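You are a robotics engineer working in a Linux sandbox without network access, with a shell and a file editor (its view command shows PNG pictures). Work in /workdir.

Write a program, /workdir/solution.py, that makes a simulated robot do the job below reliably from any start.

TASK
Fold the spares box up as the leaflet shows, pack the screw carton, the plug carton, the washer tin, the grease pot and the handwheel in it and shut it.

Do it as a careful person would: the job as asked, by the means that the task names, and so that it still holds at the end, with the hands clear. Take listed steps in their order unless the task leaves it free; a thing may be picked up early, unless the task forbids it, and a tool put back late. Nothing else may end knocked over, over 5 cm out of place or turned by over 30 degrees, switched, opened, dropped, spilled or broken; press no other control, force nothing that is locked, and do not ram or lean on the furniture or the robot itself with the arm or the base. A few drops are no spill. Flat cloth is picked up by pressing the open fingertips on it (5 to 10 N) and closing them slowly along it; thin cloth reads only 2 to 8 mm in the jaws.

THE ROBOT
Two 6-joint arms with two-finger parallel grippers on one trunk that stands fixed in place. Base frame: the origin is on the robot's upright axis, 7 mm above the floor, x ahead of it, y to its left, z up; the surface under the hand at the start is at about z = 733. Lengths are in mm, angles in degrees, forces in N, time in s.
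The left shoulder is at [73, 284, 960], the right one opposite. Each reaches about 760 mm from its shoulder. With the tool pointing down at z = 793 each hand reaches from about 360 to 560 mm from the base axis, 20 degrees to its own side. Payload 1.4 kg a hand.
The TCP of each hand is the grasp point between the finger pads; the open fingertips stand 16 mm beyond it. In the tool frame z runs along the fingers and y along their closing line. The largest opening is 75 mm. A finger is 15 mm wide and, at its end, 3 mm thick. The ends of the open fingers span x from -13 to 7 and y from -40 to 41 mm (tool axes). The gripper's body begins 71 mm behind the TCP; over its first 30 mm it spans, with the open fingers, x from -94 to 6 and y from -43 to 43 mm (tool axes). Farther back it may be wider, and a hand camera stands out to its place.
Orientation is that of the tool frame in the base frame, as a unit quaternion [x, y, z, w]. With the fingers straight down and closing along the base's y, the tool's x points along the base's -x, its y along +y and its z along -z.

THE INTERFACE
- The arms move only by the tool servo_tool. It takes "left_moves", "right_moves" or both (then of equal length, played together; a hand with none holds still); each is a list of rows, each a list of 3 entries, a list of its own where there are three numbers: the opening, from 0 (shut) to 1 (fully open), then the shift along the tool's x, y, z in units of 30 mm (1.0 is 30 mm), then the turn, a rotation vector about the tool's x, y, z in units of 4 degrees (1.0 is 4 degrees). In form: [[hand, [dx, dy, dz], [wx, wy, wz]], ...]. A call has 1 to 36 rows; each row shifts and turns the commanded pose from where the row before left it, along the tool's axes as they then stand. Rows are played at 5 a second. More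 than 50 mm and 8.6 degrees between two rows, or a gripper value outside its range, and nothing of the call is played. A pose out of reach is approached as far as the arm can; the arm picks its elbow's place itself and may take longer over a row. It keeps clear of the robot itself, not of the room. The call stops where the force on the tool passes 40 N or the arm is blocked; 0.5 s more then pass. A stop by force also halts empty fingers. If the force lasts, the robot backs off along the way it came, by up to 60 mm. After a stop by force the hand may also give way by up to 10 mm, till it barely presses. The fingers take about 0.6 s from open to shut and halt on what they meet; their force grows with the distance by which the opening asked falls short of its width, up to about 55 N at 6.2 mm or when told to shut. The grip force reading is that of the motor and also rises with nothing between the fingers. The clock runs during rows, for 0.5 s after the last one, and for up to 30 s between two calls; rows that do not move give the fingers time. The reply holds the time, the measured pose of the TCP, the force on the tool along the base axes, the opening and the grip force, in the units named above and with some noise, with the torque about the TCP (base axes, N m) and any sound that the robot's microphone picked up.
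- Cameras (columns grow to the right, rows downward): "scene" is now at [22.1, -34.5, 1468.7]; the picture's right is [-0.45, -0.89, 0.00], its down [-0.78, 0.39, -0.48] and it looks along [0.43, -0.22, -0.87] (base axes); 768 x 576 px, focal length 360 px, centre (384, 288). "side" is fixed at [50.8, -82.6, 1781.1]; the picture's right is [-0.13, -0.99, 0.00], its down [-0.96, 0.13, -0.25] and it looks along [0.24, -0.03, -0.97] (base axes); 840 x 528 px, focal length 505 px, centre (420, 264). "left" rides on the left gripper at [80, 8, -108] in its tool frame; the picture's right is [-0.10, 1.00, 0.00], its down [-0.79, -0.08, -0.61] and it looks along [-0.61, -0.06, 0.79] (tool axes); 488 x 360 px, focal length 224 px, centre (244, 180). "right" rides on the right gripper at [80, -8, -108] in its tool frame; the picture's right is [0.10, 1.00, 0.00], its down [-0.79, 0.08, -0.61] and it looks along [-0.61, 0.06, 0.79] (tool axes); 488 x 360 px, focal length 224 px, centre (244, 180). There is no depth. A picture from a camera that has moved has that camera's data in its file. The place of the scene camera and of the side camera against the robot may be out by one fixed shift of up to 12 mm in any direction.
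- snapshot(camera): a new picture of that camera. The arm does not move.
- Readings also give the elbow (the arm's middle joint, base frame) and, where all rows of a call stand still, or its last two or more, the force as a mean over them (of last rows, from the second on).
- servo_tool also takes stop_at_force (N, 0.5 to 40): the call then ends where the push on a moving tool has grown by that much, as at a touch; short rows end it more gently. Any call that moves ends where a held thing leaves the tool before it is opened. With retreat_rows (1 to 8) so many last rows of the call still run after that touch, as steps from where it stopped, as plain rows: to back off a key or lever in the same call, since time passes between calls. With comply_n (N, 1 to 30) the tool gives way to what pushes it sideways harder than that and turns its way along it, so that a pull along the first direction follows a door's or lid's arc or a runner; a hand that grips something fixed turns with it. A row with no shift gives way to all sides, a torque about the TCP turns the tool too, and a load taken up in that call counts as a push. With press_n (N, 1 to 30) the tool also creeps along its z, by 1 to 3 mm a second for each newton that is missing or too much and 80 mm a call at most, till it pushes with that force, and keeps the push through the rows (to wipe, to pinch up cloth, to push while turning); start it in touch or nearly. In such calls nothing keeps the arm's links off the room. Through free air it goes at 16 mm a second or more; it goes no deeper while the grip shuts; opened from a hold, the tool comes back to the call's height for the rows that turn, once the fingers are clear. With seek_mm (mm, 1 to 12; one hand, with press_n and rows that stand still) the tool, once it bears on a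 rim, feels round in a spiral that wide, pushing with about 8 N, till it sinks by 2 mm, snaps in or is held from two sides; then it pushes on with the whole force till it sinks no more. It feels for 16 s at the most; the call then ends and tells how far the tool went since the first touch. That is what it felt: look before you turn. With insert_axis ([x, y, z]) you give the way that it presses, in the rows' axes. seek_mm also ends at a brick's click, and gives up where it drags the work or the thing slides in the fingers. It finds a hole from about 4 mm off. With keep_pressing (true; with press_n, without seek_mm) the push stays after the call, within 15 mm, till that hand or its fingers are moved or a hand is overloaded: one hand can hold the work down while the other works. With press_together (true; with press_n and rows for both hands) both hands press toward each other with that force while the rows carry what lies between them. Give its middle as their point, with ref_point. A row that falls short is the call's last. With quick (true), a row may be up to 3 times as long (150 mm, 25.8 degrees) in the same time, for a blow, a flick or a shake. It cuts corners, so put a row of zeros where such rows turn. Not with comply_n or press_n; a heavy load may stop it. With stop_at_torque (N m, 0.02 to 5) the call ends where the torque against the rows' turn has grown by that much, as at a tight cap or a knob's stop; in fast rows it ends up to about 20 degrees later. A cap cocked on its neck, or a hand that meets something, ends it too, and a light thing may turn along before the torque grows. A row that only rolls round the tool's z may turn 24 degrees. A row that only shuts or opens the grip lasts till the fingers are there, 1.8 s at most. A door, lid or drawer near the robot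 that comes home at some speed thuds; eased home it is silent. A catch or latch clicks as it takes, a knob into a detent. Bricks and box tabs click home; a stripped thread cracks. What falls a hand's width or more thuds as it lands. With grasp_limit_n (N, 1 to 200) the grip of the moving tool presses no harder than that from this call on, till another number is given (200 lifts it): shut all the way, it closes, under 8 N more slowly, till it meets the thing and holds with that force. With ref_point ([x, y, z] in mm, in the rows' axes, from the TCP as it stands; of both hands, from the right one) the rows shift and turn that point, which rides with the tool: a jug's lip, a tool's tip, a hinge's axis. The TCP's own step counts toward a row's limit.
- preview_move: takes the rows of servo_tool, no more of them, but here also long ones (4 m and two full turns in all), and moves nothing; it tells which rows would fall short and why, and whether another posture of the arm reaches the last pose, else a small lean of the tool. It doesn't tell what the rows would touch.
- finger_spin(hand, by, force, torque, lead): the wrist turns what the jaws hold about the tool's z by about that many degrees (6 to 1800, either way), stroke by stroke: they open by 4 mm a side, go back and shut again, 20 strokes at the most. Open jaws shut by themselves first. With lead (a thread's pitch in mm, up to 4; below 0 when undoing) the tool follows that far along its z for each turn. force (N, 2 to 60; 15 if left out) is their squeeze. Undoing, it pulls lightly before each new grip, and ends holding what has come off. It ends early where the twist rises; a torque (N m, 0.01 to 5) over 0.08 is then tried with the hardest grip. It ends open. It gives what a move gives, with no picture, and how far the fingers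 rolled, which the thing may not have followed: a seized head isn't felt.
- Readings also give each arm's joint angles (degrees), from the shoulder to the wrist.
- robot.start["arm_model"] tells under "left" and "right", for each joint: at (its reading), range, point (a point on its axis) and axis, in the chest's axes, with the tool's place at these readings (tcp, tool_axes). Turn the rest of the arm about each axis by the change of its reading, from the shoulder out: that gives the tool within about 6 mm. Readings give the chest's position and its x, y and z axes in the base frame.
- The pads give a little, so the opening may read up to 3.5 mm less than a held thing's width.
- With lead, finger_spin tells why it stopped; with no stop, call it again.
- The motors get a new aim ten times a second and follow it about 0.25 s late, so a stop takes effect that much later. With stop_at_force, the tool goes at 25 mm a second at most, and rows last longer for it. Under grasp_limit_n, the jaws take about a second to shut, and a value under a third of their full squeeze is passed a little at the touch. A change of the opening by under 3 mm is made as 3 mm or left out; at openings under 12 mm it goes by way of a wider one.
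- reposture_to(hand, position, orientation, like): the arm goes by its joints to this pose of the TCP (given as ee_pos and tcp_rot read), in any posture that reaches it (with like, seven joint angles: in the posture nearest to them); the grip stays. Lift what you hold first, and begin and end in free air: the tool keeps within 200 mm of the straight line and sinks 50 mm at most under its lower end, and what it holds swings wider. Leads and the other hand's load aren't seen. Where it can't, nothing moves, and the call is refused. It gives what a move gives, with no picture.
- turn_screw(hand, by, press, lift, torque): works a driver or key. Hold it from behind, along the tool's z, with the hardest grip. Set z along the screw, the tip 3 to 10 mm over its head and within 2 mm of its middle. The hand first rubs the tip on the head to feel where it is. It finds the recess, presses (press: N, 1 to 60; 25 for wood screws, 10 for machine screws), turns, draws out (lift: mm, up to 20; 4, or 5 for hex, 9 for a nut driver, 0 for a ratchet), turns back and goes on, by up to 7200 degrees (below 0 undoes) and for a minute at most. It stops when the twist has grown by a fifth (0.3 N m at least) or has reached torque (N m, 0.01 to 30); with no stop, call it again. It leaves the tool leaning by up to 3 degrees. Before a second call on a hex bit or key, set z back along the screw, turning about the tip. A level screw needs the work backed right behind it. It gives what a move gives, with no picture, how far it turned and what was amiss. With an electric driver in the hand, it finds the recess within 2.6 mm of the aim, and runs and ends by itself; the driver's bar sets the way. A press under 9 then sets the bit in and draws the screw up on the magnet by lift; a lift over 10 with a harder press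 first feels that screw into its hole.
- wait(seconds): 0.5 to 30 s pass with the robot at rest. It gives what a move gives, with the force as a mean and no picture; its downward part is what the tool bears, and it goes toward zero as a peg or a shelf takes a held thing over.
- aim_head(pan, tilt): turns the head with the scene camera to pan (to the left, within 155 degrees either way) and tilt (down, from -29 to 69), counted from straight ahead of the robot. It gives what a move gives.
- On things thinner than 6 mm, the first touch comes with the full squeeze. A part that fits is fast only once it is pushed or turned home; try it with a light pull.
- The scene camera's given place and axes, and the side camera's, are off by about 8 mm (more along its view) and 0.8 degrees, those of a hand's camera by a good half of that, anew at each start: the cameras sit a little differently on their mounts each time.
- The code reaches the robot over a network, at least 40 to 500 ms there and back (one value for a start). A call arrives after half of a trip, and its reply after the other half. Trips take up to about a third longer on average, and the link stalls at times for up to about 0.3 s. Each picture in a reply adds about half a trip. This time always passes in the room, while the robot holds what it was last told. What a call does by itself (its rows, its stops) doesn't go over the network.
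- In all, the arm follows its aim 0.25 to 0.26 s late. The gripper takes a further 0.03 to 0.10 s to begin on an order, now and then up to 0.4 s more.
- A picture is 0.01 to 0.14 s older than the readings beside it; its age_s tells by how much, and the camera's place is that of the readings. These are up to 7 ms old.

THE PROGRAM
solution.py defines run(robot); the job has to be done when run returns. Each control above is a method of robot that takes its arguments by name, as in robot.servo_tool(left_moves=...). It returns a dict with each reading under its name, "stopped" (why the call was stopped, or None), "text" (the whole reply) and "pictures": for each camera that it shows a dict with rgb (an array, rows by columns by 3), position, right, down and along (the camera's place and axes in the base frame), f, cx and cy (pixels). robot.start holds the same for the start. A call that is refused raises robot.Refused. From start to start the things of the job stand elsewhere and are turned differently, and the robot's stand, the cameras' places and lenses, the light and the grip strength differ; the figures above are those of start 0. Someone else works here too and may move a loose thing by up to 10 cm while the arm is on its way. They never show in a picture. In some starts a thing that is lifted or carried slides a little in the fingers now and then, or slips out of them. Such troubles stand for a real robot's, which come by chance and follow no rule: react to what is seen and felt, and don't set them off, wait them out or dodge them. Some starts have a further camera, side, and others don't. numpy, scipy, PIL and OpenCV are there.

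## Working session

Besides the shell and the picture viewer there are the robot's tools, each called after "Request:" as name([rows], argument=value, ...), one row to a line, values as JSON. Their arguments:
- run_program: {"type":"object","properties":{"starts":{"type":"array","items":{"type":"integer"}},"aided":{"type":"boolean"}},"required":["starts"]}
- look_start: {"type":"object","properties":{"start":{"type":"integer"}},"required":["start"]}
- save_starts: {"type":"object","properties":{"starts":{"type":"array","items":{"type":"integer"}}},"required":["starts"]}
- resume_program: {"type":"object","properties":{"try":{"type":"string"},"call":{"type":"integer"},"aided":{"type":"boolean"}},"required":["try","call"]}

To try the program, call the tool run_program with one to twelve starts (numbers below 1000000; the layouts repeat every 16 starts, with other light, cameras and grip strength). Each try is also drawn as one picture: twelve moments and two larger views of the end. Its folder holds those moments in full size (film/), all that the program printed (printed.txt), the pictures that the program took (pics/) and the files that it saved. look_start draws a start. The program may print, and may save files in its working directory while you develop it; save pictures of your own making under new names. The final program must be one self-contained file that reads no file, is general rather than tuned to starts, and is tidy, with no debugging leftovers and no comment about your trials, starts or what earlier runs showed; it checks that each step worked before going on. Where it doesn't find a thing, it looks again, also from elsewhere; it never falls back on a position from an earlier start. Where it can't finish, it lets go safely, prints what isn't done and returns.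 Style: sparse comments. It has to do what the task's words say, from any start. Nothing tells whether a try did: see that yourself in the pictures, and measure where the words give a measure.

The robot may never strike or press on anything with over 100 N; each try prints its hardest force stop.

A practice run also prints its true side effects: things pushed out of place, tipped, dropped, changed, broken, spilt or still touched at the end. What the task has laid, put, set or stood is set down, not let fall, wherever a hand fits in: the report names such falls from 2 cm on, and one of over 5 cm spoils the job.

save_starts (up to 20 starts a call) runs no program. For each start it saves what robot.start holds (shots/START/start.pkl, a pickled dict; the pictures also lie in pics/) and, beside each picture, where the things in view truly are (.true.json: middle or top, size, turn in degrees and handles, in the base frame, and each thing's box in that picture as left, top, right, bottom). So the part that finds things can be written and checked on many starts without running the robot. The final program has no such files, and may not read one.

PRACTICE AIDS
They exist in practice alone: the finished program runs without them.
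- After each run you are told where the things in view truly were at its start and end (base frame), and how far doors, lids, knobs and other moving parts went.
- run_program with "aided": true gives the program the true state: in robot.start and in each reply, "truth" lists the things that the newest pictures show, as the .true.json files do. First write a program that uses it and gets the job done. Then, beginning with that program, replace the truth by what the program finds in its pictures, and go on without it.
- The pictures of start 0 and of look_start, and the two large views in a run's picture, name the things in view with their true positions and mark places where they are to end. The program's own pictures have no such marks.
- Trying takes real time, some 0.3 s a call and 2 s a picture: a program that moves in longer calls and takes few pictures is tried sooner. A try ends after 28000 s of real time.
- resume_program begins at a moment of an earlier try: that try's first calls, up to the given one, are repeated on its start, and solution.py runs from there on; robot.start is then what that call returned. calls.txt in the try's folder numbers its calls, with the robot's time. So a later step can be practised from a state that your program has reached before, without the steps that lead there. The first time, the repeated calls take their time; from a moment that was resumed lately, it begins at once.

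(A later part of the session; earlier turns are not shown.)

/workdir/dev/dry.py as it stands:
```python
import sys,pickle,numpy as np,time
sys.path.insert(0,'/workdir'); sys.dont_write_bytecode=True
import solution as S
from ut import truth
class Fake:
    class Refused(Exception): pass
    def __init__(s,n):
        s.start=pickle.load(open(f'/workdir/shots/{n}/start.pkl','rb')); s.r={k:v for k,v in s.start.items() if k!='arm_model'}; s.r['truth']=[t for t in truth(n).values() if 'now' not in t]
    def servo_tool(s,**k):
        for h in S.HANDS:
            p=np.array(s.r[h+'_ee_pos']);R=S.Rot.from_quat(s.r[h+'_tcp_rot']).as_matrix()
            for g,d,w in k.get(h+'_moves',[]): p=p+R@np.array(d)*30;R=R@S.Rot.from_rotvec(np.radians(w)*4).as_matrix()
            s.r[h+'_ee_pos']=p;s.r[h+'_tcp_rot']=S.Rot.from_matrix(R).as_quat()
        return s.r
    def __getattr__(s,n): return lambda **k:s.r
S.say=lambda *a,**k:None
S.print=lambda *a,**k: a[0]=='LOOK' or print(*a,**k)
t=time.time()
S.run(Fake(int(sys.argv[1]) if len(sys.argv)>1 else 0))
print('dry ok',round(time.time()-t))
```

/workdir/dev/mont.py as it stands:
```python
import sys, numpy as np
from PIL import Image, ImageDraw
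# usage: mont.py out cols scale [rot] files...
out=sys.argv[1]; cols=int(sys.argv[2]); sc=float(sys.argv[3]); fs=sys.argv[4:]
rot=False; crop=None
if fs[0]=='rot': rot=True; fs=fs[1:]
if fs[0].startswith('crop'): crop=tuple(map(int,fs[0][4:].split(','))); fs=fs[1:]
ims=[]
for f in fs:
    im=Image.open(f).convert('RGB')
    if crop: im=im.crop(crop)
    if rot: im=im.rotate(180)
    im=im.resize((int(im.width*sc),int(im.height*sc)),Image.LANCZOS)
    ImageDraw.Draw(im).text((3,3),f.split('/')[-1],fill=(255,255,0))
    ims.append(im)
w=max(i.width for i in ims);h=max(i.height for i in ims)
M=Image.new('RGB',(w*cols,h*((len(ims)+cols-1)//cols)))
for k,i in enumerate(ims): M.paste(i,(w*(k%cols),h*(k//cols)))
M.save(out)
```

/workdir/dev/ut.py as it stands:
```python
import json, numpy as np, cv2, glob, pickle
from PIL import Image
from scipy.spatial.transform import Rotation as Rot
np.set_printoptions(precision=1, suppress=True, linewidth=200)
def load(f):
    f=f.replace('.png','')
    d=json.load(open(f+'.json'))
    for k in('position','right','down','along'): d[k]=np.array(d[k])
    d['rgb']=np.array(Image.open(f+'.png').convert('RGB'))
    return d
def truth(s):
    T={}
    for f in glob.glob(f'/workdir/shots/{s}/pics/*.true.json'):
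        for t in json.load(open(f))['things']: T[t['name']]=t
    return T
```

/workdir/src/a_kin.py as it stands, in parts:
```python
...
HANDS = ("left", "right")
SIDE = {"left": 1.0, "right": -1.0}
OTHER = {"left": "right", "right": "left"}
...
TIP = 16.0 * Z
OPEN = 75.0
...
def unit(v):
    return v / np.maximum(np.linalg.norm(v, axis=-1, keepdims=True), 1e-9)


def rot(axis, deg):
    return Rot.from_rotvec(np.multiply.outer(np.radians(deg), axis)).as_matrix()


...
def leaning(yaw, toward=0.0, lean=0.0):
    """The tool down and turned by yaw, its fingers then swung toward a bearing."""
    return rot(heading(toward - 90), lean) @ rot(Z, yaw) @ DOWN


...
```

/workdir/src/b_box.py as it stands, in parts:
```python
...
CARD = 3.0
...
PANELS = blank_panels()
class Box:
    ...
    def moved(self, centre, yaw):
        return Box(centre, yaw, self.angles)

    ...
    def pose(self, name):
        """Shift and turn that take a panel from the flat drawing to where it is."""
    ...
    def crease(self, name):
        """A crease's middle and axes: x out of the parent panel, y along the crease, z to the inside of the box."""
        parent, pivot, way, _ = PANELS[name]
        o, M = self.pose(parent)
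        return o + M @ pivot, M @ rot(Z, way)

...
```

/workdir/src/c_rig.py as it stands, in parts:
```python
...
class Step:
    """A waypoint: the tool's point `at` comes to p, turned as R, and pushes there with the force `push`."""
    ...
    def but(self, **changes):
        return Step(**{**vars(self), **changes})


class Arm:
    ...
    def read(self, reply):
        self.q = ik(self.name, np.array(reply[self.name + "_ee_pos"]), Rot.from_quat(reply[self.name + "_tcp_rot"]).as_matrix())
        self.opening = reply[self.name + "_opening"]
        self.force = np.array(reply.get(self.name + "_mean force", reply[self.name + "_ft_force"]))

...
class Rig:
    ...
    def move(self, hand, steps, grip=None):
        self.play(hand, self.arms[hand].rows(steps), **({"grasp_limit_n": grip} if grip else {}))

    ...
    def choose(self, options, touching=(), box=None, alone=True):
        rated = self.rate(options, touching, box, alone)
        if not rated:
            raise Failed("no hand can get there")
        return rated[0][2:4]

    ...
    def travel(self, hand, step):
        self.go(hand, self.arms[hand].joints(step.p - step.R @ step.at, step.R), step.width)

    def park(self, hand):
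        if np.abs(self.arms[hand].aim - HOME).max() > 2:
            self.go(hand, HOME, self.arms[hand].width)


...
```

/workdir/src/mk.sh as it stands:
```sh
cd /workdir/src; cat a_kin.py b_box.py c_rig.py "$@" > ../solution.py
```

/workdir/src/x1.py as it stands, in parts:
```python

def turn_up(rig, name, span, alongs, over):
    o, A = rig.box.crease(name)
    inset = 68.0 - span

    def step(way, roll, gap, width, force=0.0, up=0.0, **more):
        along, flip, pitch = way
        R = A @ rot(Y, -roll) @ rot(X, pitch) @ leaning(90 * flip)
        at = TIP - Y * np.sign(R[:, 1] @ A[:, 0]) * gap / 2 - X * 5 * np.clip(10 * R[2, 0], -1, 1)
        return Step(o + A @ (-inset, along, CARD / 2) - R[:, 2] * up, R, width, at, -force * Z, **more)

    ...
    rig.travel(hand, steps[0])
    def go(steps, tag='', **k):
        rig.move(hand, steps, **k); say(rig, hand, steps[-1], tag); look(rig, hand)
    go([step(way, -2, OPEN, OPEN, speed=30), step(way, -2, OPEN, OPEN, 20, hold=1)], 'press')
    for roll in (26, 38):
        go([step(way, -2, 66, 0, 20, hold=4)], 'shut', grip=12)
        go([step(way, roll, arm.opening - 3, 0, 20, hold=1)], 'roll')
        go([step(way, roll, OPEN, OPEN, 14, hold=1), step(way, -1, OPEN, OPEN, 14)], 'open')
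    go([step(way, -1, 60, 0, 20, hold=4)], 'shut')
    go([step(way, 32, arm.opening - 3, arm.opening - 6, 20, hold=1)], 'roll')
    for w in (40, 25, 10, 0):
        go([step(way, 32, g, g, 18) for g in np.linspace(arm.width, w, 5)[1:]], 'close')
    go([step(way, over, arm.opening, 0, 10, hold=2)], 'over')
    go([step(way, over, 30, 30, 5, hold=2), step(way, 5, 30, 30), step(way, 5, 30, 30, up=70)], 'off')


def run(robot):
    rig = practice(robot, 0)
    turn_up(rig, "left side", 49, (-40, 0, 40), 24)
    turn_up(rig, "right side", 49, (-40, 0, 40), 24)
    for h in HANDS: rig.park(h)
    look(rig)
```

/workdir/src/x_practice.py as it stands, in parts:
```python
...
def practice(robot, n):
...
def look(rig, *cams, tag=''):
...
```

Request:
run_program(starts=[0], aided=true)

```text
start 0: the program ran to its end; ended at 90 s after 68 calls; force stops 0; side effects: none; picture: runs/014_start0/film.png
truly, at the start (base frame, mm): spares box middle [368.0, -37.0, 734.0], turned -4.0 degrees; screw carton middle [322.0, -375.0, 744.0], turned 122.0 degrees; spares box inside top [368.0, -36.0, 736.0], turned -4.0 degrees; plug carton middle [238.0, -275.0, 744.0], turned -54.0 degrees; washer tin middle [456.0, -385.0, 743.0], turned 40.0 degrees; grease pot middle [239.0, -363.0, 745.0], turned 86.0 degrees; handwheel middle [570.0, -415.0, 745.0], turned -75.0 degrees; spares box left side middle [242.0, -28.0, 734.0], turned to 0.0 degrees (shut 90.0, open 0.0); spares box left back ear middle [251.0, 88.0, 734.0], turned to 0.0 degrees (shut 90.0, open 0.0); spares box left front ear middle [233.0, -145.0, 734.0], turned to -0.0 degrees (shut 90.0, open 0.0); spares box back wall middle [377.0, 79.0, 734.0], turned to -0.0 degrees (shut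 90.0, open 0.0); spares box front wall middle [359.0, -153.0, 734.0], turned to -0.0 degrees (shut 90.0, open 0.0); spares box inner wall middle [355.0, -208.0, 734.0], turned to 0.0 degrees (shut 90.0, open 0.0); spares box wall top middle [357.0, -181.0, 734.0], turned to -0.0 degrees (shut 90.0, open 0.0); spares box left lid wing middle [269.0, 201.0, 734.0], turned to 0.0 degrees (shut 90.0, open 0.0); spares box right side middle [494.0, -47.0, 734.0], turned to 0.0 degrees (shut 90.0, open 0.0)
truly, at the end (base frame, mm): spares box middle [361.0, -35.0, 734.0], turned -5.0 degrees; screw carton middle [322.0, -375.0, 744.0], turned 122.0 degrees; spares box inside top [361.0, -34.0, 736.0], turned -5.0 degrees; plug carton middle [238.0, -275.0, 744.0], turned -54.0 degrees; washer tin middle [456.0, -385.0, 743.0], turned 40.0 degrees; grease pot middle [239.0, -363.0, 745.0], turned 86.0 degrees; handwheel middle [570.0, -415.0, 745.0], turned -75.0 degrees; spares box left lid wing middle [267.0, 205.0, 734.0], turned to 0.0 degrees (shut 90.0, open 0.0); spares box inner wall middle [345.0, -206.0, 734.0], turned to -0.0 degrees (shut 90.0, open 0.0); spares box lid flap middle [392.0, 297.0, 734.0], turned to 0.0 degrees (shut 90.0, open 0.0); spares box wall top middle [348.0, -179.0, 734.0], turned to -0.0 degrees (shut 90.0, open 0.0); spares box left front ear middle [225.0, -141.0, 735.0], turned to 0.0 degrees (shut 90.0, open 0.0); spares box lid middle [382.0, 191.0, 734.0], turned to 0.0 degrees (shut 90.0, open 0.0); spares box front wall middle [351.0, -151.0, 734.0], turned to 0.0 degrees (shut 90.0, open 0.0); spares box left back ear middle [246.0, 91.0, 735.0], turned to 0.0 degrees (shut 90.0, open 0.0); spares box back wall middle [372.0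, 80.0, 734.0], turned to -0.0 degrees (shut 90.0, open 0.0)
truly, parts that move: spares box left side turns from 90 (shut) to 0 (open) degrees: 0 at the start, 0 to 1.7 on the way, 1.7 at the end; spares box left back ear turns from 90 (shut) to 0 (open) degrees: 0 at the start, 0 to 0 on the way, 0 at the end; spares box left front ear turns from 90 (shut) to 0 (open) degrees: -0 at the start, -0 to -0 on the way, 0 at the end; spares box back wall turns from 90 (shut) to 0 (open) degrees: -0 at the start, -0 to -0 on the way, -0 at the end; spares box front wall turns from 90 (shut) to 0 (open) degrees: -0 at the start, -0 to 0.1 on the way, 0 at the end; spares box inner wall turns from 90 (shut) to 0 (open) degrees: 0 at the start, 0 to 0 on the way, -0 at the end; spares box wall top turns from 90 (shut) to 0 (open) degrees: -0 at the start, -0 to -0 on the way, -0 at the end; spares box left lid wing turns from 90 (shut) to 0 (open) degrees: 0 at the start, 0 to 0 on the way, 0 at the end
 [-0.   1.9 -0.1] F [-4.9 -1.7 17.6] w 1.0 LOOK  ([363.0, -36.0, 734.0], -5.0, 0) ls=2
over r at [-87.9   1.5   2.4] err [-10.5   3.5  -0.6] [ 0.8  2.2 -1.3] F [0.7 3.3 8.9] w 0.0 LOOK  ([363.0, -36.0, 734.0], -5.0, 0) ls=2
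off r at [-74.3   7.7  70.4] err [-2.7 -2.6 -1.3] [-0.2  0.3 -0.2] F [ 0.1 -0.7 -1.2] w 30.0 LOOK  ([367.0, -38.0, 734.0], -4.0, 0) ls=2
right side right (-40, 1, 0)
press r at [ 81.2 -38.8  -2.7] err [-1.3  1.2 -5.7] [0.2 0.1 0. ] F [ 0.3 -0.8 20.7] w 74.6 LOOK  ([367.0, -38.0, 734.0], -4.0, 0) ls=2
shut r at [ 83.4 -37.5  -2. ] err [ 0.9  2.5 -5. ] [ 0.8 -0.3  0. ] F [ 3.   1.1 18.5] w 70.8 LOOK  ([367.0, -38.0, 734.0], -4.0, 0) ls=2 rs=1
roll r at [ 67.2 -38.9  -8.2] err [-15.3   1.1 -11.2] [ 0.7  3.1 -0.1] F [-2.3  1.9 13.8] w 33.8 LOOK  ([369.0, -38.0, 734.0], -4.0, 0) ls=2
open r at [ 84.  -39.7  -1.9] err [ 3.5  0.4 -4.9] [-0.3 -1.1  0.2] F [-3.5 -2.  11.6] w 74.4 LOOK  ([370.0, -38.0, 734.0], -4.0, 0) ls=2
shut r at [ 82.7 -37.4  -2.5] err [ 3.1  2.8 -5.5] [-0.  -1.   0.4] F [-1.5 -0.4 18.2] w 55.2 LOOK  ([370.0, -38.0, 734.0], -4.0, 0) ls=2
roll r at [ 68.2 -37.4 -17.3] err [-11.3   2.8 -20.3] [1.8 3.2 0.8] F [ 3.1  2.7 11. ] w 0.0 LOOK  ([372.0, -39.0, 734.0], -4.0, 0) ls=2
open r at [ 86.7 -37.4  -1.8] err [ 9.2  2.  -4.8] [ 0.3 -2.6  0.3] F [-2.5 -1.8 12.3] w 74.6 LOOK  ([367.0, -38.0, 734.0], -5.0, 0) ls=2
shut r at [ 87.8 -33.5  -2.1] err [ 4.7  5.1 -5.1] [ 0.8 -1.3  0.1] F [ 2.2  0.8 16.7] w 49.9 LOOK  ([368.0, -38.0, 734.0], -4.0, 0) ls=2
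roll r at [ 85.8 -36.   -3.4] err [ 4.3  4.  -6.4] [ 1.6 -0.  -0.1] F [ 5.3  0.9 14.3] w 43.0 LOOK  ([369.0, -38.0, 734.0], -4.0, 0) ls=2
close r at [ 86.4 -35.5  -1.8] err [ 5.9  4.6 -4.8] [ 1.9 -0.5 -0.1] F [ 4.  -0.3 11.9] w 39.1 LOOK  ([369.0, -38.0, 734.0], -4.0, 0) ls=2
close r at [ 84.2 -35.2  -2.2] err [ 3.7  5.  -5.2] [ 1.9 -0.1  0. ] F [ 4.3  0.3 11.4] w 23.5 LOOK  ([367.0, -37.0, 734.0], -5.0, 0) ls=2
close r at [ 87.3 -34.   -1.4] err [ 4.   5.5 -4.4] [2.1 0.  0. ] F [ 3.4  0.5 13.1] w 11.5 LOOK  ([366.0, -37.0, 734.0], -5.0, 0) ls=2
close r at [ 85.8 -33.7  -2.8] err [ 1.6  5.7 -5.8] [2.1 0.1 0.4] F [ 3.3 -0.3 13.1] w 0.0 LOOK  ([366.0, -37.0, 734.0], -5.0, 0) ls=2
over r at [ 85.7 -35.5  -1.3] err [ 1.4  4.  -4.3] [ 0.6 -0.2 -0. ] F [ 0.4 -0.4  6.9] w 0.0 LOOK  ([363.0, -36.0, 734.0], -5.0, 0) ls=2
off r at [ 78.6 -40.3  72.3] err [-2.7  0.  -0.5] [-0.2  0.3  0.1] F [-0.2 -0.3 -0.5] w 30.0 LOOK  ([361.0, -35.0, 734.0], -5.0, 0) ls=2
LOOK  ([361.0, -35.0, 734.0], -5.0, 0)
```

```bash
cd /workdir; head -9 runs/014_start0/printed.txt; P=runs/014_start0/pics; python3 dev/mont.py v/a.png 3 1.6 crop90,80,430,280 $(ls $P/*right.png | sed -n '2,4p;17,19p')
```

```text
LOOK  ([368.0, -37.0, 734.0], -4.0, 0) 
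left side right (0, -1, 10)
press r at [-86.3   1.4   0.3] err [-3.8  1.4 -2.7] [0.7 1.4 0.3] F [ 0.9 -0.8 23.5] w 74.9 LOOK  ([368.0, -37.0, 734.0], -4.0, 0) 
shut r at [-86.4   1.2   0.4] err [-3.9  1.2 -2.6] [-0.3  1.2  0.4] F [-1.7 -0.6 20. ] w 61.4 LOOK  ([366.0, -37.0, 734.0], -4.0, 0) 
roll r at [-75.7   2.   -3.2] err [ 4.8  1.8 -6.2] [ 0.9 -0.5  0.6] F [-1.2  0.9 16.7] w 36.0 LOOK  ([366.0, -37.0, 734.0], -4.0, 0) ls=1
open r at [-87.4   2.1   1.4] err [-6.9  2.  -1.6] [ 0.8  2.1 -0.6] F [ 0.   2.8 13.2] w 74.9 LOOK  ([366.0, -37.0, 734.0], -5.0, 0) ls=1
shut r at [-86.3   0.6   0.7] err [-5.8  1.9 -2.3] [ 1.   1.5 -0.6] F [-1.   0.9 18.1] w 59.3 LOOK  ([365.0, -37.0, 734.0], -5.0, 0) ls=1
roll r at [-74.7   2.   -7.9] err [  4.8   3.2 -10.9] [ 1.5 -0.7  0.7] F [-1.6 -1.5 15.2] w 23.8 LOOK  ([364.0, -37.0, 734.0], -5.0, 0) ls=2
open r at [-89.2   1.6   1.7] err [-10.7   2.7  -1.3] [ 1.   2.3 -0.6] F [-1.2  3.1 12.9] w 74.9 LOOK  ([364.0, -37.0, 734.0], -5.0, 0) ls=2
```

View /workdir/v/a.png

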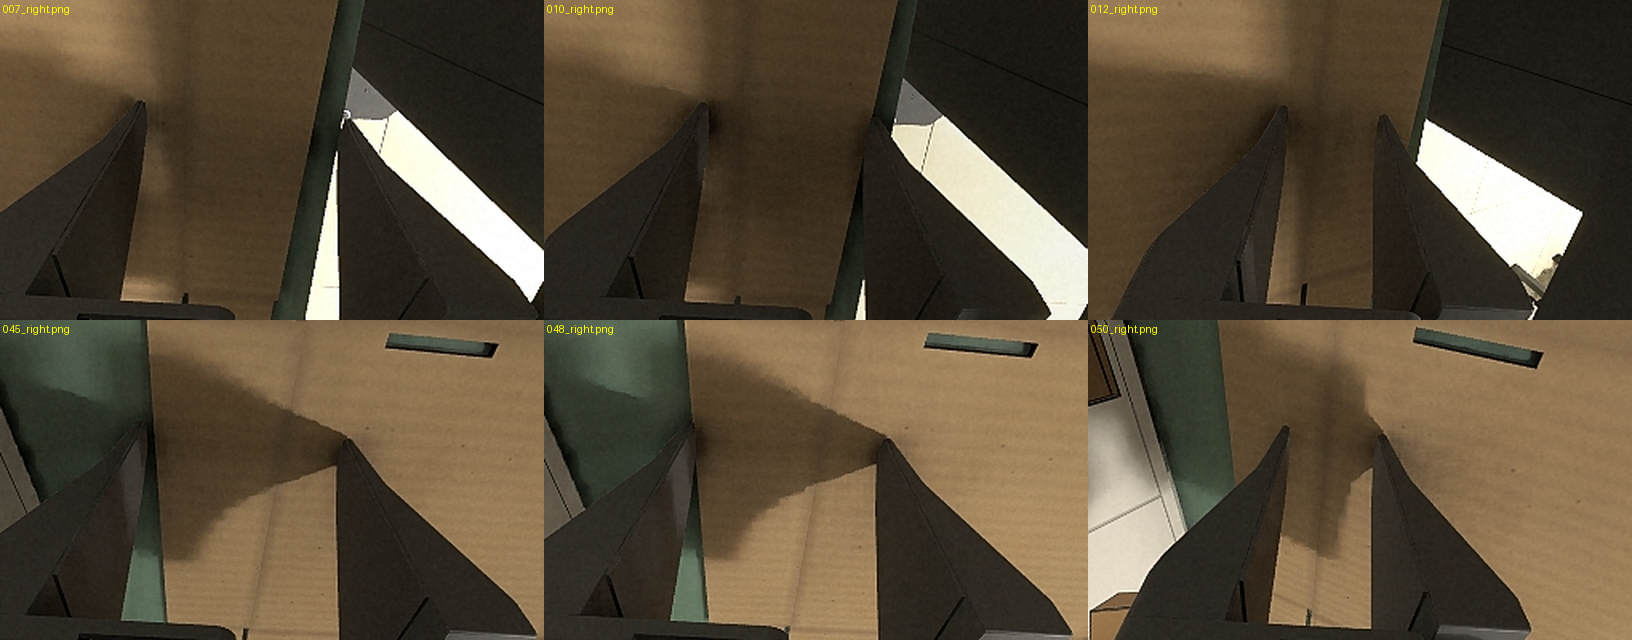

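```bash
cd /workdir/src && python3 - <<'E'
s=open('x1.py').read()
a=s.index("    def go(steps")
s=s[:a].replace("alongs, over):","alongs, over, mode):")+'''    def go(steps, tag='', **k):
        rig.move(hand, steps, **k); r=rig.robot.snapshot(camera=hand); T=[t['now'] for t in r['truth'] if t['name'].endswith(name)]
        g=rig.heard.split(hand+'_grasp_force')[-1][1:7].split()[:1]
        print(f'{tag}: w{arm.opening} g{g} a{T}'.replace("'",''),end=' | ')
    go([step(way, -2, OPEN, OPEN, speed=30), step(way, -2, OPEN, OPEN, 20, hold=1)], 'press')
    go([step(way, -2, 66, 0, 20, hold=4)], 'shut', grip=12)
    w=arm.opening
    if mode=='pos':
        for k,r in enumerate(range(-2,35,6)): go([step(way, r, w-3-2*k, w-3-2*k, 20)], r, grip=200)
    if mode=='cont':
        go([step(way, r, w-3-k/3, w-3-k/3, 20) for k,r in enumerate(range(-2,35,1))], 'cont', grip=200)
    if mode=='lim':
        for k,r in enumerate(range(-2,35,4)): go([step(way, r, w-2, 0, 26)], r, grip=16)
    if mode=='slow':
        go([step(way, r, w-2, 0, 20) for r in range(-2,35)], 'slow')
    go([step(way, 34, OPEN, OPEN, 14, hold=1), step(way, -1, OPEN, OPEN, 0), step(way, 0, OPEN, OPEN, up=50)], 'open'); look(rig,hand)


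def run(robot):
    rig = practice(robot, 0)
    turn_up(rig, "left side", 49, (-40, 0, 40), 24,'pos')
    turn_up(rig, "right side", 49, (-40, 0, 40), 24,'lim')
    turn_up(rig, "right lid wing", 41.5, (-10, 15, 40), 24,'cont')
    turn_up(rig, "left lid wing", 41.5, (-10, 15, 40), 24,'slow')
    turn_up(rig, "lid flap", 42, (-40, 0, 40), 24,'pos')
'''
open('x2.py','w').write(s)
E
sh mk.sh x_practice.py x2.py; cd ../dev; python3 dry.py 0 2>&1 | cut -c1-100| tail
```

```text
left side right (0, -1, 10)
press: w74.9 g[0.0] a[] | shut: w74.9 g[0.0] a[] | -2: w74.9 g[0.0] a[] | 4: w74.9 g[0.0] a[] | 10: 
press: w74.9 g[0.0] a[] | shut: w74.9 g[0.0] a[] | -2: w74.9 g[0.0] a[] | 2: w74.9 g[0.0] a[] | 6: w
press: w74.9 g[0.0] a[] | shut: w74.9 g[0.0] a[] | cont: w74.9 g[0.0] a[] | open: w74.9 g[0.0] a[] |
press: w74.9 g[0.0] a[] | shut: w74.9 g[0.0] a[] | slow: w74.9 g[0.0] a[] | open: w74.9 g[0.0] a[] |
press: w74.9 g[0.0] a[] | shut: w74.9 g[0.0] a[] | -2: w74.9 g[0.0] a[] | 4: w74.9 g[0.0] a[] | 10: 
```

Request:
run_program(starts=[0], aided=true)

```text
start 0: the program ran to its end; ended at 135 s after 99 calls; force stops 0; side effects: none; picture: runs/015_start0/film.png
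truly, at the start (base frame, mm): spares box middle [368.0, -37.0, 734.0], turned -4.0 degrees; screw carton middle [322.0, -375.0, 744.0], turned 122.0 degrees; spares box inside top [368.0, -36.0, 736.0], turned -4.0 degrees; plug carton middle [238.0, -275.0, 744.0], turned -54.0 degrees; washer tin middle [456.0, -385.0, 743.0], turned 40.0 degrees; grease pot middle [239.0, -363.0, 745.0], turned 86.0 degrees; handwheel middle [570.0, -415.0, 745.0], turned -75.0 degrees; spares box left side middle [242.0, -28.0, 734.0], turned to 0.0 degrees (shut 90.0, open 0.0); spares box left back ear middle [251.0, 88.0, 734.0], turned to 0.0 degrees (shut 90.0, open 0.0); spares box left front ear middle [233.0, -145.0, 734.0], turned to -0.0 degrees (shut 90.0, open 0.0); spares box back wall middle [377.0, 79.0, 734.0], turned to -0.0 degrees (shut 90.0, open 0.0); spares box front wall middle [359.0, -153.0, 734.0], turned to -0.0 degrees (shut 90.0, open 0.0); spares box inner wall middle [355.0, -208.0, 734.0], turned to 0.0 degrees (shut 90.0, open 0.0); spares box wall top middle [357.0, -181.0, 734.0], turned to -0.0 degrees (shut 90.0, open 0.0); spares box left lid wing middle [269.0, 201.0, 734.0], turned to 0.0 degrees (shut 90.0, open 0.0); spares box right side middle [494.0, -47.0, 734.0], turned to 0.0 degrees (shut 90.0, open 0.0)
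truly, at the end (base frame, mm): spares box middle [376.0, -38.0, 734.0], turned -3.0 degrees; screw carton middle [322.0, -375.0, 744.0], turned 122.0 degrees; spares box inside top [376.0, -36.0, 736.0], turned -3.0 degrees; plug carton middle [238.0, -275.0, 744.0], turned -54.0 degrees; washer tin middle [456.0, -385.0, 743.0], turned 40.0 degrees; grease pot middle [239.0, -363.0, 745.0], turned 86.0 degrees; handwheel middle [570.0, -415.0, 745.0], turned -75.0 degrees; spares box lid flap middle [396.0, 295.0, 736.0], turned to 4.0 degrees (shut 90.0, open 0.0); spares box lid middle [390.0, 189.0, 734.0], turned to 0.0 degrees (shut 90.0, open 0.0); spares box left lid wing middle [274.0, 199.0, 734.0], turned to 0.1 degrees (shut 90.0, open 0.0); spares box right lid wing middle [506.0, 185.0, 734.0], turned to 0.1 degrees (shut 90.0, open 0.0); spares box back wall middle [383.0, 78.0, 734.0], turned to -0.0 degrees (shut 90.0, open 0.0); spares box left back ear middle [258.0, 85.0, 741.0], turned to 0.0 degrees (shut 90.0, open 0.0); spares box right back ear middle [509.0, 70.0, 734.0], turned to 0.0 degrees (shut 90.0, open 0.0); spares box left front ear middle [244.0, -147.0, 741.0], turned to 0.0 degrees (shut 90.0, open 0.0); spares box inner wall middle [365.0, -209.0, 734.0], turned to -0.0 degrees (shut 90.0, open 0.0)
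truly, parts that move: spares box left side turns from 90 (shut) to 0 (open) degrees: 0 at the start, 0 to 39.5 on the way, 14.7 at the end; spares box left back ear turns from 90 (shut) to 0 (open) degrees: 0 at the start, 0 to 0 on the way, 0 at the end; spares box left front ear turns from 90 (shut) to 0 (open) degrees: -0 at the start, -0 to -0 on the way, 0 at the end; spares box back wall turns from 90 (shut) to 0 (open) degrees: -0 at the start, -0.1 to -0 on the way, -0 at the end; spares box front wall turns from 90 (shut) to 0 (open) degrees: -0 at the start, -0 to -0 on the way, 0 at the end; spares box inner wall turns from 90 (shut) to 0 (open) degrees: 0 at the start, 0 to 0 on the way, -0 at the end; spares box wall top turns from 90 (shut) to 0 (open) degrees: -0 at the start, -0 to -0 on the way, -0 at the end; spares box left lid wing turns from 90 (shut) to 0 (open) degrees: 0 at the start, 0 to 0.8 on the way, 0.1 at the end
LOOK  ([368.0, -37.0, 734.0], -4.0, 0) 
left side right (0, -1, 10)
press: w74.9 g[0.0] a[0.0] | shut: w61.4 g[12.9] a[0.1] | -2: w61.2 g[10.7] a[0.1] | 4: w57.6 g[9.2] a[7.6] | 10: w56.4 g[10.1] a[15.2] | 16: w53.5 g[7.4] a[21.9] | 22: w51.6 g[5.3] a[28.8] | 28: w49.7 g[5.2] a[34.6] | 34: w47.3 g[3.2] a[39.5] | open: w74.9 g[0.1] a[14.7] | LOOK  ([372.0, -38.0, 734.0], -4.0, 0) ls=15
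right side right (-40, 1, 0)
press: w74.9 g[0.1] a[0.0] | shut: w72.5 g[15.3] a[0.2] | -2: w72.5 g[14.9] a[0.2] | 2: w72.0 g[13.7] a[6.1] | 6: w35.8 g[1.1] a[0.2] | 10: w0.0 g[35.2] a[0.2] | 14: w0.0 g[35.6] a[0.2] | 18: w0.0 g[35.8] a[0.2] | 22: w0.0 g[35.7] a[0.2] | 26: w0.0 g[35.5] a[0.2] | 30: w0.0 g[35.5] a[0.2] | 34: w0.0 g[35.1] a[0.2] | open: w74.9 g[0.0] a[0.2] | LOOK  ([377.0, -38.0, 734.0], -3.0, 0) ls=15
right lid wing left (40, 1, 0)
press: w74.9 g[0.1] a[0.0] | shut: w73.2 g[10.8] a[1.9] | cont: w58.3 g[0.1] a[0.0] | open: w74.9 g[0.0] a[0.0] | LOOK  ([377.0, -38.0, 734.0], -4.0, 0) 
left lid wing left (-10, 1, -10)
press: w74.9 g[0.1] a[0.0] | shut: w62.6 g[8.5] a[0.8] | slow: w0.0 g[22.9] a[0.1] | open: w74.9 g[0.0] a[0.1] | LOOK  ([376.0, -37.0, 734.0], -3.0, 0) ls=15
lid flap left (0, -1, 0)
press: w74.9 g[0.0] a[0.1] | shut: w70.8 g[14.8] a[0.0] | -2: w70.8 g[15.3] a[0.0] | 4: w67.2 g[8.8] a[10.5] | 10: w66.2 g[11.8] a[20.4] | 16: w61.9 g[0.1] a[4.0] | 22: w58.3 g[0.1] a[4.0] | 28: w58.1 g[0.1] a[4.0] | 34: w54.0 g[0.1] a[4.0] | open: w74.9 g[0.0] a[4.0] | LOOK  ([376.0, -38.0, 734.0], -3.0, 0) lf=4
```

```bash
cd /workdir/src && cat > x2.py <<'E'

def trial(rig, name, span, hand, inset, r0, pitch, N0, G0, N, mode):
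    o, A = rig.box.crease(name)
    def step(roll, gap, width, force=0.0, up=0.0, **more):
        R = A @ rot(Y, -roll) @ rot(X, pitch) @ leaning(90)
        at = TIP - Y * np.sign(R[:, 1] @ A[:, 0]) * gap / 2 - X * 5 * np.clip(10 * R[2, 0], -1, 1)
        return Step(o + A @ (-inset, -30, CARD / 2) - R[:, 2] * up, R, width, at, -force * Z, **more)
    arm = rig.arms[hand]; W=min(75,inset+span+8)
    def go(steps, tag='', **k):
        rig.move(hand, steps, **k); r=rig.robot.snapshot(camera=hand); T=[t['now'] for t in r['truth'] if t['name'].endswith(name)]
        g=rig.heard.split(hand+'_grasp_force')[-1][1:7].split()[:1]
        print(f'{tag} {arm.opening} {g[0]}N {T}',end='|')
    if arm.pose()[0][2]>850: rig.travel(hand,step(r0,W,W,up=30))
    print(inset,r0,pitch,N0,G0,N,mode,end=': ')
    rig.move(hand,[step(r0,W,W,up=15),step(r0, W, W, speed=30), step(r0, W, W, N0, hold=1)])
    go([step(r0, W-8, 0, N0, hold=5),step(r0, W-8, 0, N, hold=1)], '', grip=G0)
    w=arm.opening
    if mode=='pos':
        go([step(r, w-3-k/5, w-3-k/5, N) for k,r in enumerate(range(-2,17,1))][::2], '', grip=200)
        go([step(16,arm.width,arm.width,N,hold=10)])
    else:
        go([step(r, w-1, 0, N) for k,r in enumerate(range(-2,17,1))], '', grip=mode)
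        go([step(16,w-1,0,N,hold=10)])
    rig.move(hand,[step(16, W, W, 8, hold=1), step(0, W, W, 0), step(0, W, W, up=20)]); look(rig,hand)


def run(robot):
    rig = practice(robot, 0); rig.park('left')
    for a in [(12,-2,0,8,5,20,'pos'),(12,-4.5,0,8,5,20,'pos'),(12,-4.5,0,20,12,20,'pos'),(12,-4.5,0,10,8,12,'pos'),(19,-4.5,0,10,8,20,'pos'),
              (12,-4,20,10,8,20,'pos'),(12,-4,35,10,8,20,'pos'),(12,-4,0,10,8,20,8),(12,-4,0,10,8,20,12),(12,-4,20,10,8,20,10),(12,-4,0,10,8,30,'pos'),(12,-6,0,10,8,20,'pos')]:
        trial(rig,"right side",49,'right',*a)
E
sh mk.sh x_practice.py x2.py; cd ../dev; python3 dry.py 0 2>&1 | tail -c 100
```

```text
 74.9 0.0N []| 74.9 0.0N []|12 -6 0 10 8 20 pos:  74.9 0.0N []| 74.9 0.0N []| 74.9 0.0N []|dry ok 0
```

Request:
run_program(starts=[0], aided=true)

```text
start 0: the program ran to its end; ended at 199 s after 112 calls; force stops 0; side effects: none; picture: runs/016_start0/film.png
truly, at the start (base frame, mm): spares box middle [368.0, -37.0, 734.0], turned -4.0 degrees; screw carton middle [322.0, -375.0, 744.0], turned 122.0 degrees; spares box inside top [368.0, -36.0, 736.0], turned -4.0 degrees; plug carton middle [238.0, -275.0, 744.0], turned -54.0 degrees; washer tin middle [456.0, -385.0, 743.0], turned 40.0 degrees; grease pot middle [239.0, -363.0, 745.0], turned 86.0 degrees; handwheel middle [570.0, -415.0, 745.0], turned -75.0 degrees; spares box left side middle [242.0, -28.0, 734.0], turned to 0.0 degrees (shut 90.0, open 0.0); spares box left back ear middle [251.0, 88.0, 734.0], turned to 0.0 degrees (shut 90.0, open 0.0); spares box left front ear middle [233.0, -145.0, 734.0], turned to -0.0 degrees (shut 90.0, open 0.0); spares box back wall middle [377.0, 79.0, 734.0], turned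 to -0.0 degrees (shut 90.0, open 0.0); spares box front wall middle [359.0, -153.0, 734.0], turned to -0.0 degrees (shut 90.0, open 0.0); spares box inner wall middle [355.0, -208.0, 734.0], turned to 0.0 degrees (shut 90.0, open 0.0); spares box wall top middle [357.0, -181.0, 734.0], turned to -0.0 degrees (shut 90.0, open 0.0); spares box left lid wing middle [269.0, 201.0, 734.0], turned to 0.0 degrees (shut 90.0, open 0.0); spares box right side middle [494.0, -47.0, 734.0], turned to 0.0 degrees (shut 90.0, open 0.0)
truly, at the end (base frame, mm): spares box middle [305.0, -16.0, 734.0], turned -14.0 degrees; screw carton middle [322.0, -375.0, 744.0], turned 122.0 degrees; spares box inside top [306.0, -14.0, 736.0], turned -14.0 degrees; plug carton middle [238.0, -275.0, 744.0], turned -54.0 degrees; washer tin middle [456.0, -385.0, 743.0], turned 40.0 degrees; grease pot middle [239.0, -363.0, 745.0], turned 86.0 degrees; handwheel middle [570.0, -415.0, 745.0], turned -75.0 degrees; spares box right side middle [427.0, -47.0, 739.0], turned to 11.5 degrees (shut 90.0, open 0.0); spares box right front ear middle [397.0, -161.0, 739.0], turned to 0.1 degrees (shut 90.0, open 0.0); spares box front wall middle [276.0, -128.0, 734.0], turned to 0.1 degrees (shut 90.0, open 0.0); spares box right back ear middle [455.0, 65.0, 739.0], turned to 0.2 degrees (shut 90.0, open 0.0); spares box wall top middle [269.0, -155.0, 734.0], turned to -0.0 degrees (shut 90.0, open 0.0); spares box inner wall middle [262.0, -182.0, 735.0], turned to 0.0 degrees (shut 90.0, open 0.0); spares box back wall middle [334.0, 97.0, 734.0], turned to -0.0 degrees (shut 90.0, open 0.0); leaflet middle [628.0, -27.0, 880.0], turned -91.0 degrees; spares box left lid wing middle [250.0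, 237.0, 734.0], turned to 0.0 degrees (shut 90.0, open 0.0)
truly, parts that move: spares box left side turns from 90 (shut) to 0 (open) degrees: 0 at the start, 0 to 0 on the way, 0 at the end; spares box left back ear turns from 90 (shut) to 0 (open) degrees: 0 at the start, 0 to 0 on the way, 0 at the end; spares box left front ear turns from 90 (shut) to 0 (open) degrees: -0 at the start, -0 to -0 on the way, -0 at the end; spares box back wall turns from 90 (shut) to 0 (open) degrees: -0 at the start, -0 to -0 on the way, -0 at the end; spares box front wall turns from 90 (shut) to 0 (open) degrees: -0 at the start, -0 to 0.2 on the way, 0.1 at the end; spares box inner wall turns from 90 (shut) to 0 (open) degrees: 0 at the start, 0 to 0 on the way, 0 at the end; spares box wall top turns from 90 (shut) to 0 (open) degrees: -0 at the start, -0 to -0 on the way, -0 at the end; spares box left lid wing turns from 90 (shut) to 0 (open) degrees: 0 at the start, 0 to 0 on the way, 0 at the end
LOOK  ([368.0, -37.0, 734.0], -4.0, 0) 
12 -2 0 8 5 20 pos:  65.8 4.3N [0.9]| 57.8 0.0N [0.8]| 57.8 0.1N [0.8]|LOOK  ([368.0, -37.0, 734.0], -4.0, 0) rs=1
12 -4.5 0 8 5 20 pos:  57.1 3.2N [0.8]| 49.9 0.1N [0.0]| 49.9 0.1N [0.0]|LOOK  ([366.0, -37.0, 734.0], -5.0, 0) 
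12 -4.5 0 20 12 20 pos:  60.5 14.2N [0.0]| 53.8 0.1N [0.0]| 53.8 0.0N [0.0]|LOOK  ([365.0, -37.0, 734.0], -5.0, 0) 
12 -4.5 0 10 8 12 pos:  57.6 5.5N [0.3]| 52.1 0.1N [0.2]| 52.1 0.1N [0.2]|LOOK  ([363.0, -36.0, 734.0], -5.0, 0) 
19 -4.5 0 10 8 20 pos:  63.6 5.2N [0.4]| 56.9 0.1N [0.0]| 56.9 0.1N [0.0]|LOOK  ([361.0, -36.0, 734.0], -5.0, 0) 
12 -4 20 10 8 20 pos:  44.6 8.4N [1.0]| 36.5 0.0N [-0.0]| 36.5 0.0N [-0.0]|LOOK  ([349.0, -33.0, 734.0], -7.0, 0) 
12 -4 35 10 8 20 pos:  57.4 5.4N [0.2]| 50.9 0.0N [0.0]| 50.9 0.2N [0.0]|LOOK  ([348.0, -32.0, 734.0], -7.0, 0) 
12 -4 0 10 8 20 8:  45.4 7.6N [1.1]| 0.0 42.3N [0.0]| 0.0 42.1N [0.0]|LOOK  ([337.0, -28.0, 734.0], -9.0, 0) 
12 -4 0 10 8 20 12:  48.5 6.6N [0.7]| 0.0 42.4N [-0.0]| 0.0 42.4N [-0.0]|LOOK  ([326.0, -24.0, 734.0], -11.0, 0) 
12 -4 20 10 8 20 10:  44.4 7.8N [0.9]| 0.0 26.8N [-0.0]| 0.0 26.5N [-0.0]|LOOK  ([316.0, -21.0, 734.0], -13.0, 0) 
12 -4 0 10 8 30 pos:  48.0 7.5N [0.8]| 45.6 32.8N [19.9]| 45.6 32.2N [20.0]|LOOK  ([310.0, -18.0, 734.0], -14.0, 0) rs=6
12 -6 0 10 8 20 pos:  46.8 6.8N [6.0]| 44.9 40.7N [30.0]| 39.6 13.7N [30.0]|LOOK  ([305.0, -16.0, 734.0], -14.0, 0) rs=12
```

```bash
cd /workdir/src && cat > x2.py <<'E'

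def trial(rig, name, span, hand, flip, inset, r0, pitch, N, G):
    o, A = rig.box.crease(name)
    def step(roll, gap, width, force=0.0, up=0.0, **more):
        R = A @ rot(Y, -roll) @ rot(X, pitch) @ leaning(90*flip)
        at = TIP - Y * np.sign(R[:, 1] @ A[:, 0]) * gap / 2 - X * 5 * np.clip(10 * R[2, 0], -1, 1)
        return Step(o + A @ (-inset, 30*SIDE[hand], CARD / 2) - R[:, 2] * up, R, width, at, -force * Z, **more)
    arm = rig.arms[hand]; W=min(75,inset+span+7)
    def go(steps, tag='', **k):
        rig.move(hand, steps, **k); r=rig.robot.snapshot(camera=hand); T=[t['now'] for t in r['truth'] if t['name'].endswith(name)]
        g=rig.heard.split(hand+'_grasp_force')[-1][1:7].split()[:1]
        print(f'{arm.opening} {g[0]}N {T}',end='|'); return T[0] if T else 0
    rig.park(OTHER[hand])
    if arm.pose()[0][2]>850: rig.travel(hand,step(r0,W,W,up=30))
    print(hand[0],inset,r0,pitch,N,G,end=': ')
    rig.move(hand,[step(r0,W,W,up=15),step(r0, W, W, speed=30), step(r0, W, W, N, hold=1)])
    go([step(r0, W-7, 0, N, hold=5)], '', grip=G)
    w=arm.opening
    for r in (1,5,10,16):
        if go([step(r, w-1, 0, N)])<r/2: break
    rig.move(hand,[step(r, W, W, 8, hold=1), step(0, W, W, 0), step(0, W, W, up=20)]); look(rig,hand)


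def run(robot):
    rig = practice(robot, 0)
    for hand,flip in (('right',1),('left',-1)):
      for a in [(12,-2,0,20,12),(12,-3.5,0,20,12),(12,-3.5,0,30,20),(12,-3,20,20,12),(12,-3,-20,24,16),(12,-5,0,30,14)]:
        trial(rig,"right side",49,hand,flip,*a)
E
sh mk.sh x_practice.py x2.py; cd ../dev; python3 dry.py 0 2>&1 | tail -c 300
```

```text
74.9 0.0N []|74.9 0.0N []|l 12 -2 0 20 12: 74.9 0.0N []|74.9 0.0N []|l 12 -3.5 0 20 12: 74.9 0.0N []|74.9 0.0N []|l 12 -3.5 0 30 20: 74.9 0.0N []|74.9 0.0N []|l 12 -3 20 20 12: 74.9 0.0N []|74.9 0.0N []|l 12 -3 -20 24 16: 74.9 0.0N []|74.9 0.0N []|l 12 -5 0 30 14: 74.9 0.0N []|74.9 0.0N []|dry ok 0
```

Request:
run_program(starts=[0], aided=true)

```text
start 0: the program crashed; ended at 76 s after 52 calls; force stops 1, the hardest at 52 N; side effects: spares is still touched; picture: runs/017_start0/film.png
truly, at the start (base frame, mm): spares box middle [368.0, -37.0, 734.0], turned -4.0 degrees; screw carton middle [322.0, -375.0, 744.0], turned 122.0 degrees; spares box inside top [368.0, -36.0, 736.0], turned -4.0 degrees; plug carton middle [238.0, -275.0, 744.0], turned -54.0 degrees; washer tin middle [456.0, -385.0, 743.0], turned 40.0 degrees; grease pot middle [239.0, -363.0, 745.0], turned 86.0 degrees; handwheel middle [570.0, -415.0, 745.0], turned -75.0 degrees; spares box left side middle [242.0, -28.0, 734.0], turned to 0.0 degrees (shut 90.0, open 0.0); spares box left back ear middle [251.0, 88.0, 734.0], turned to 0.0 degrees (shut 90.0, open 0.0); spares box left front ear middle [233.0, -145.0, 734.0], turned to -0.0 degrees (shut 90.0, open 0.0); spares box back wall middle [377.0, 79.0, 734.0], turned to -0.0 degrees (shut 90.0, open 0.0); spares box front wall middle [359.0, -153.0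, 734.0], turned to -0.0 degrees (shut 90.0, open 0.0); spares box inner wall middle [355.0, -208.0, 734.0], turned to 0.0 degrees (shut 90.0, open 0.0); spares box wall top middle [357.0, -181.0, 734.0], turned to -0.0 degrees (shut 90.0, open 0.0); spares box left lid wing middle [269.0, 201.0, 734.0], turned to 0.0 degrees (shut 90.0, open 0.0); spares box right side middle [494.0, -47.0, 734.0], turned to 0.0 degrees (shut 90.0, open 0.0)
truly, at the end (base frame, mm): spares box middle [351.0, -38.0, 734.0], turned -8.0 degrees; screw carton middle [322.0, -375.0, 744.0], turned 122.0 degrees; spares box inside top [351.0, -37.0, 736.0], turned -8.0 degrees; plug carton middle [238.0, -275.0, 744.0], turned -54.0 degrees; washer tin middle [456.0, -385.0, 743.0], turned 40.0 degrees; grease pot middle [239.0, -363.0, 745.0], turned 86.0 degrees; handwheel middle [570.0, -415.0, 745.0], turned -75.0 degrees; spares box right side middle [476.0, -55.0, 738.0], turned to 8.8 degrees (shut 90.0, open 0.0); spares box right front ear middle [460.0, -171.0, 738.0], turned to 0.3 degrees (shut 90.0, open 0.0); spares box front wall middle [336.0, -154.0, 734.0], turned to 0.0 degrees (shut 90.0, open 0.0); spares box right back ear middle [491.0, 60.0, 738.0], turned to 0.1 degrees (shut 90.0, open 0.0); spares box wall top middle [332.0, -181.0, 734.0], turned to 0.0 degrees (shut 90.0, open 0.0); spares box inner wall middle [329.0, -208.0, 734.0], turned to 0.0 degrees (shut 90.0, open 0.0); leaflet middle [628.0, -27.0, 880.0], turned -91.0 degrees; spares box back wall middle [366.0, 77.0, 734.0], turned to 0.0 degrees (shut 90.0, open 0.0); spares box left side middle [226.0, -22.0, 734.0], turned to 0.0 degrees (shut 90.0, open 0.0)
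truly, parts that move: spares box left side turns from 90 (shut) to 0 (open) degrees: 0 at the start, 0 to 0 on the way, 0 at the end; spares box left back ear turns from 90 (shut) to 0 (open) degrees: 0 at the start, 0 to 0 on the way, 0 at the end; spares box left front ear turns from 90 (shut) to 0 (open) degrees: -0 at the start, -0 to -0 on the way, -0 at the end; spares box back wall turns from 90 (shut) to 0 (open) degrees: -0 at the start, -0 to -0 on the way, 0 at the end; spares box front wall turns from 90 (shut) to 0 (open) degrees: -0 at the start, -0 to -0 on the way, 0 at the end; spares box inner wall turns from 90 (shut) to 0 (open) degrees: 0 at the start, 0 to 0 on the way, 0 at the end; spares box wall top turns from 90 (shut) to 0 (open) degrees: -0 at the start, -0 to -0 on the way, 0 at the end; spares box left lid wing turns from 90 (shut) to 0 (open) degrees: 0 at the start, 0 to 0 on the way, 0 at the end
LOOK  ([368.0, -37.0, 734.0], -4.0, 0) 
r 12 -2 0 20 12: 48.7 4.0N [-0.0]|0.0 42.2N [0.1]|LOOK  ([369.0, -37.0, 734.0], -4.0, 0) 
r 12 -3.5 0 20 12: 63.8 14.5N [0.5]|63.6 13.8N [5.6]|63.4 11.7N [11.0]|62.9 9.6N [8.0]|41.0 0.0N [0.0]|LOOK  ([371.0, -38.0, 734.0], -4.0, 0) 
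r 12 -3.5 0 30 20: 63.8 16.2N [0.2]|63.6 16.7N [5.7]|63.4 16.2N [10.8]|62.9 16.3N [17.3]|59.5 9.6N [23.7]|LOOK  ([370.0, -38.0, 734.0], -4.0, 0) rs=6
r 12 -3 20 20 12: 64.1 9.1N [6.8]|63.8 7.5N [11.4]|62.2 7.8N [16.7]|60.5 7.9N [22.9]|45.8 8.6N [21.9]|LOOK  ([360.0, -36.0, 734.0], -6.0, 0) rs=8
r 12 -3 -20 24 16: Traceback (most recent call last):
  File "<frozen runpy>", line 203, in _run_module_as_main
  File "<frozen runpy>", line 88, in _run_code
  File "solution.py", line 518, in run
    trial(rig,"right side",49,hand,flip,*a)
    ~~~~~^^^^^^^^^^^^^^^^^^^^^^^^^^^^^^^^^^
  File "solution.py", line 507, in trial
    go([step(r0, W-7, 0, N, hold=5)], '', grip=G)
    ~~^^^^^^^^^^^^^^^^^^^^^^^^^^^^^^^^^^^^^^^^^^^
  File "solution.py", line 500, in go
    rig.move(hand, steps, **k); r=rig.robot.snapshot(camera=hand); T=[t['now'] for t in r['truth'] if t['name'].endswith(name)]
    ~~~~~~~~^^^^^^^^^^^^^^^^^^
  File "solution.py", line 324, in move
    self.play(hand, self.arms[hand].rows(steps), **({"grasp_limit_n": grip} if grip else {}))
    ~~~~~~~~~^^^^^^^^^^^^^^^^^^^^^^^^^^^^^^^^^^^^^^^^^^^^^^^^^^^^^^^^^^^^^^^^^^^^^^^^^^^^^^^^
  File "solution.py", line 321, in play
    raise Failed(f"the {hand} arm was stopped ({reply['stopped'] or 'out of reach'})")
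<run_path>.Failed: the right arm was stopped (stopped in row 4 (right hand): the force on the tool passed its limit at 52 N (the readings are from after the stop); the commanded pose is now the measured one)
```

```bash
cd /workdir/src && cat > x1.py <<'E'

def drag(rig, centre, yaw):
    box, goal = rig.box, rig.box.moved(centre, yaw)
    options = []
    for hand, x, y, turn, pitch in product(HANDS, (-40, 20), (-40, 40), range(0, 360, 30), (-20, 0, 20)):
        a, b = (Step(each.at(x, y, CARD), each.axes @ leaning(turn) @ rot(Y, pitch), OPEN, TIP - 5 * np.sign(pitch) * X, speed=30) for each in (box, goal))
        pull = 3.0 * unit(b.p - a.p) - 7 * Z
        options.append((hand, [a.but(p=a.p + 30 * Z), a, a.but(push=-7 * Z), a.but(push=pull), b.but(push=pull), b.but(push=-7 * Z), b, b.but(p=b.p + 30 * Z)], abs(pitch) / 5))
    hand, steps = rig.choose(options, ("bench", *PANELS))
    rig.park(OTHER[hand])
    rig.travel(hand, steps[0])
    rig.move(hand, steps[1:])
    rig.box = goal


def turn_up(rig, name, span, alongs, r0):
    o, A = rig.box.crease(name)
    inset = 60.0 - span

    def step(way, roll, gap, width, force=0.0, up=0.0, **more):
        along, flip, pitch = way
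        R = A @ rot(Y, -roll) @ rot(X, pitch) @ leaning(90 * flip)
        at = TIP - Y * np.sign(R[:, 1] @ A[:, 0]) * gap / 2 - X * 5 * np.clip(10 * R[2, 0], -1, 1)
        return Step(o + A @ (-inset, along, CARD / 2) - R[:, 2] * up, R, width, at, -force * Z, **more)

    ways = list(product(alongs, (1, -1), range(-30, 31, 10)))
    options = [(hand, [step(way, r0, OPEN, OPEN, up=45), step(way, r0, OPEN, OPEN, 20), step(way, 38, 60, 60, 18), step(way, 40, 10, 10, 12)],
                abs(way[2]) / 6 + abs(way[0]) / 30) for hand in HANDS for way in ways]
    hand, steps = rig.choose(options, ("bench", *PANELS))
    way = ways[[option[1] for option in options].index(steps) % len(ways)]
    print(name, hand, way)
    arm = rig.arms[hand]
    rig.park(OTHER[hand])
    rig.travel(hand, steps[0])
    def go(steps, tag='', **k):
        rig.move(hand, steps, **k); r=rig.robot.snapshot(camera=hand); T=[t['now'] for t in r['truth'] if t['name'].endswith(name)]
        g=rig.heard.split(hand+'_grasp_force')[-1][1:7].split()[:1]
        print(f'{tag} {arm.opening} {g[0]}N {T}',end=' | '); return T[0] if T else 0
    go([step(way, r0, OPEN, OPEN, speed=30), step(way, r0, OPEN, OPEN, 20, hold=1)], 'press')
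    go([step(way, r0, 60, 0, 20, hold=4)], 'shut', grip=10)
    for r in range(r0+6, 36, 6): go([step(way, r, arm.opening-2, 0, 20)], r)
    for w in (40, 25, 10, 0):
        if w<arm.opening: go([step(way, r, g, g, 18) for g in np.linspace(arm.opening, w, 5)[1:]], 'close')
    for over in (10,25,35,42):
        go([step(way, 5, 25, 25, 15, hold=2)], 'open')
        go([step(way, 5, 3, 0, 15, hold=4),step(way, over, 3, 0, 15, hold=2)], f'over{over}')
    go([step(way, over, 30, 30, 5, hold=2), step(way, 5, 30, 30), step(way, 5, 30, 30, up=70)], 'off')


def run(robot):
    rig = practice(robot, 12)
    drag(rig, rig.box.at(-32,0,0), 39); look(rig)
    turn_up(rig, "left side", 49, (-40, 0, 40), -14)
    for h in HANDS: rig.park(h)
    look(rig); robot.wait(seconds=20); look(rig)
E
sh mk.sh x_practice.py x1.py; cd ../dev; python3 dry.py 12 2>&1 | cut -c1-100 | tail -5
```

```text
left side left (40, 1, 0)
press 75.0 0.0N [] | shut 75.0 0.0N [] | -8 75.0 0.0N [] | -2 75.0 0.0N [] | 4 75.0 0.0N [] | 10 75.
```

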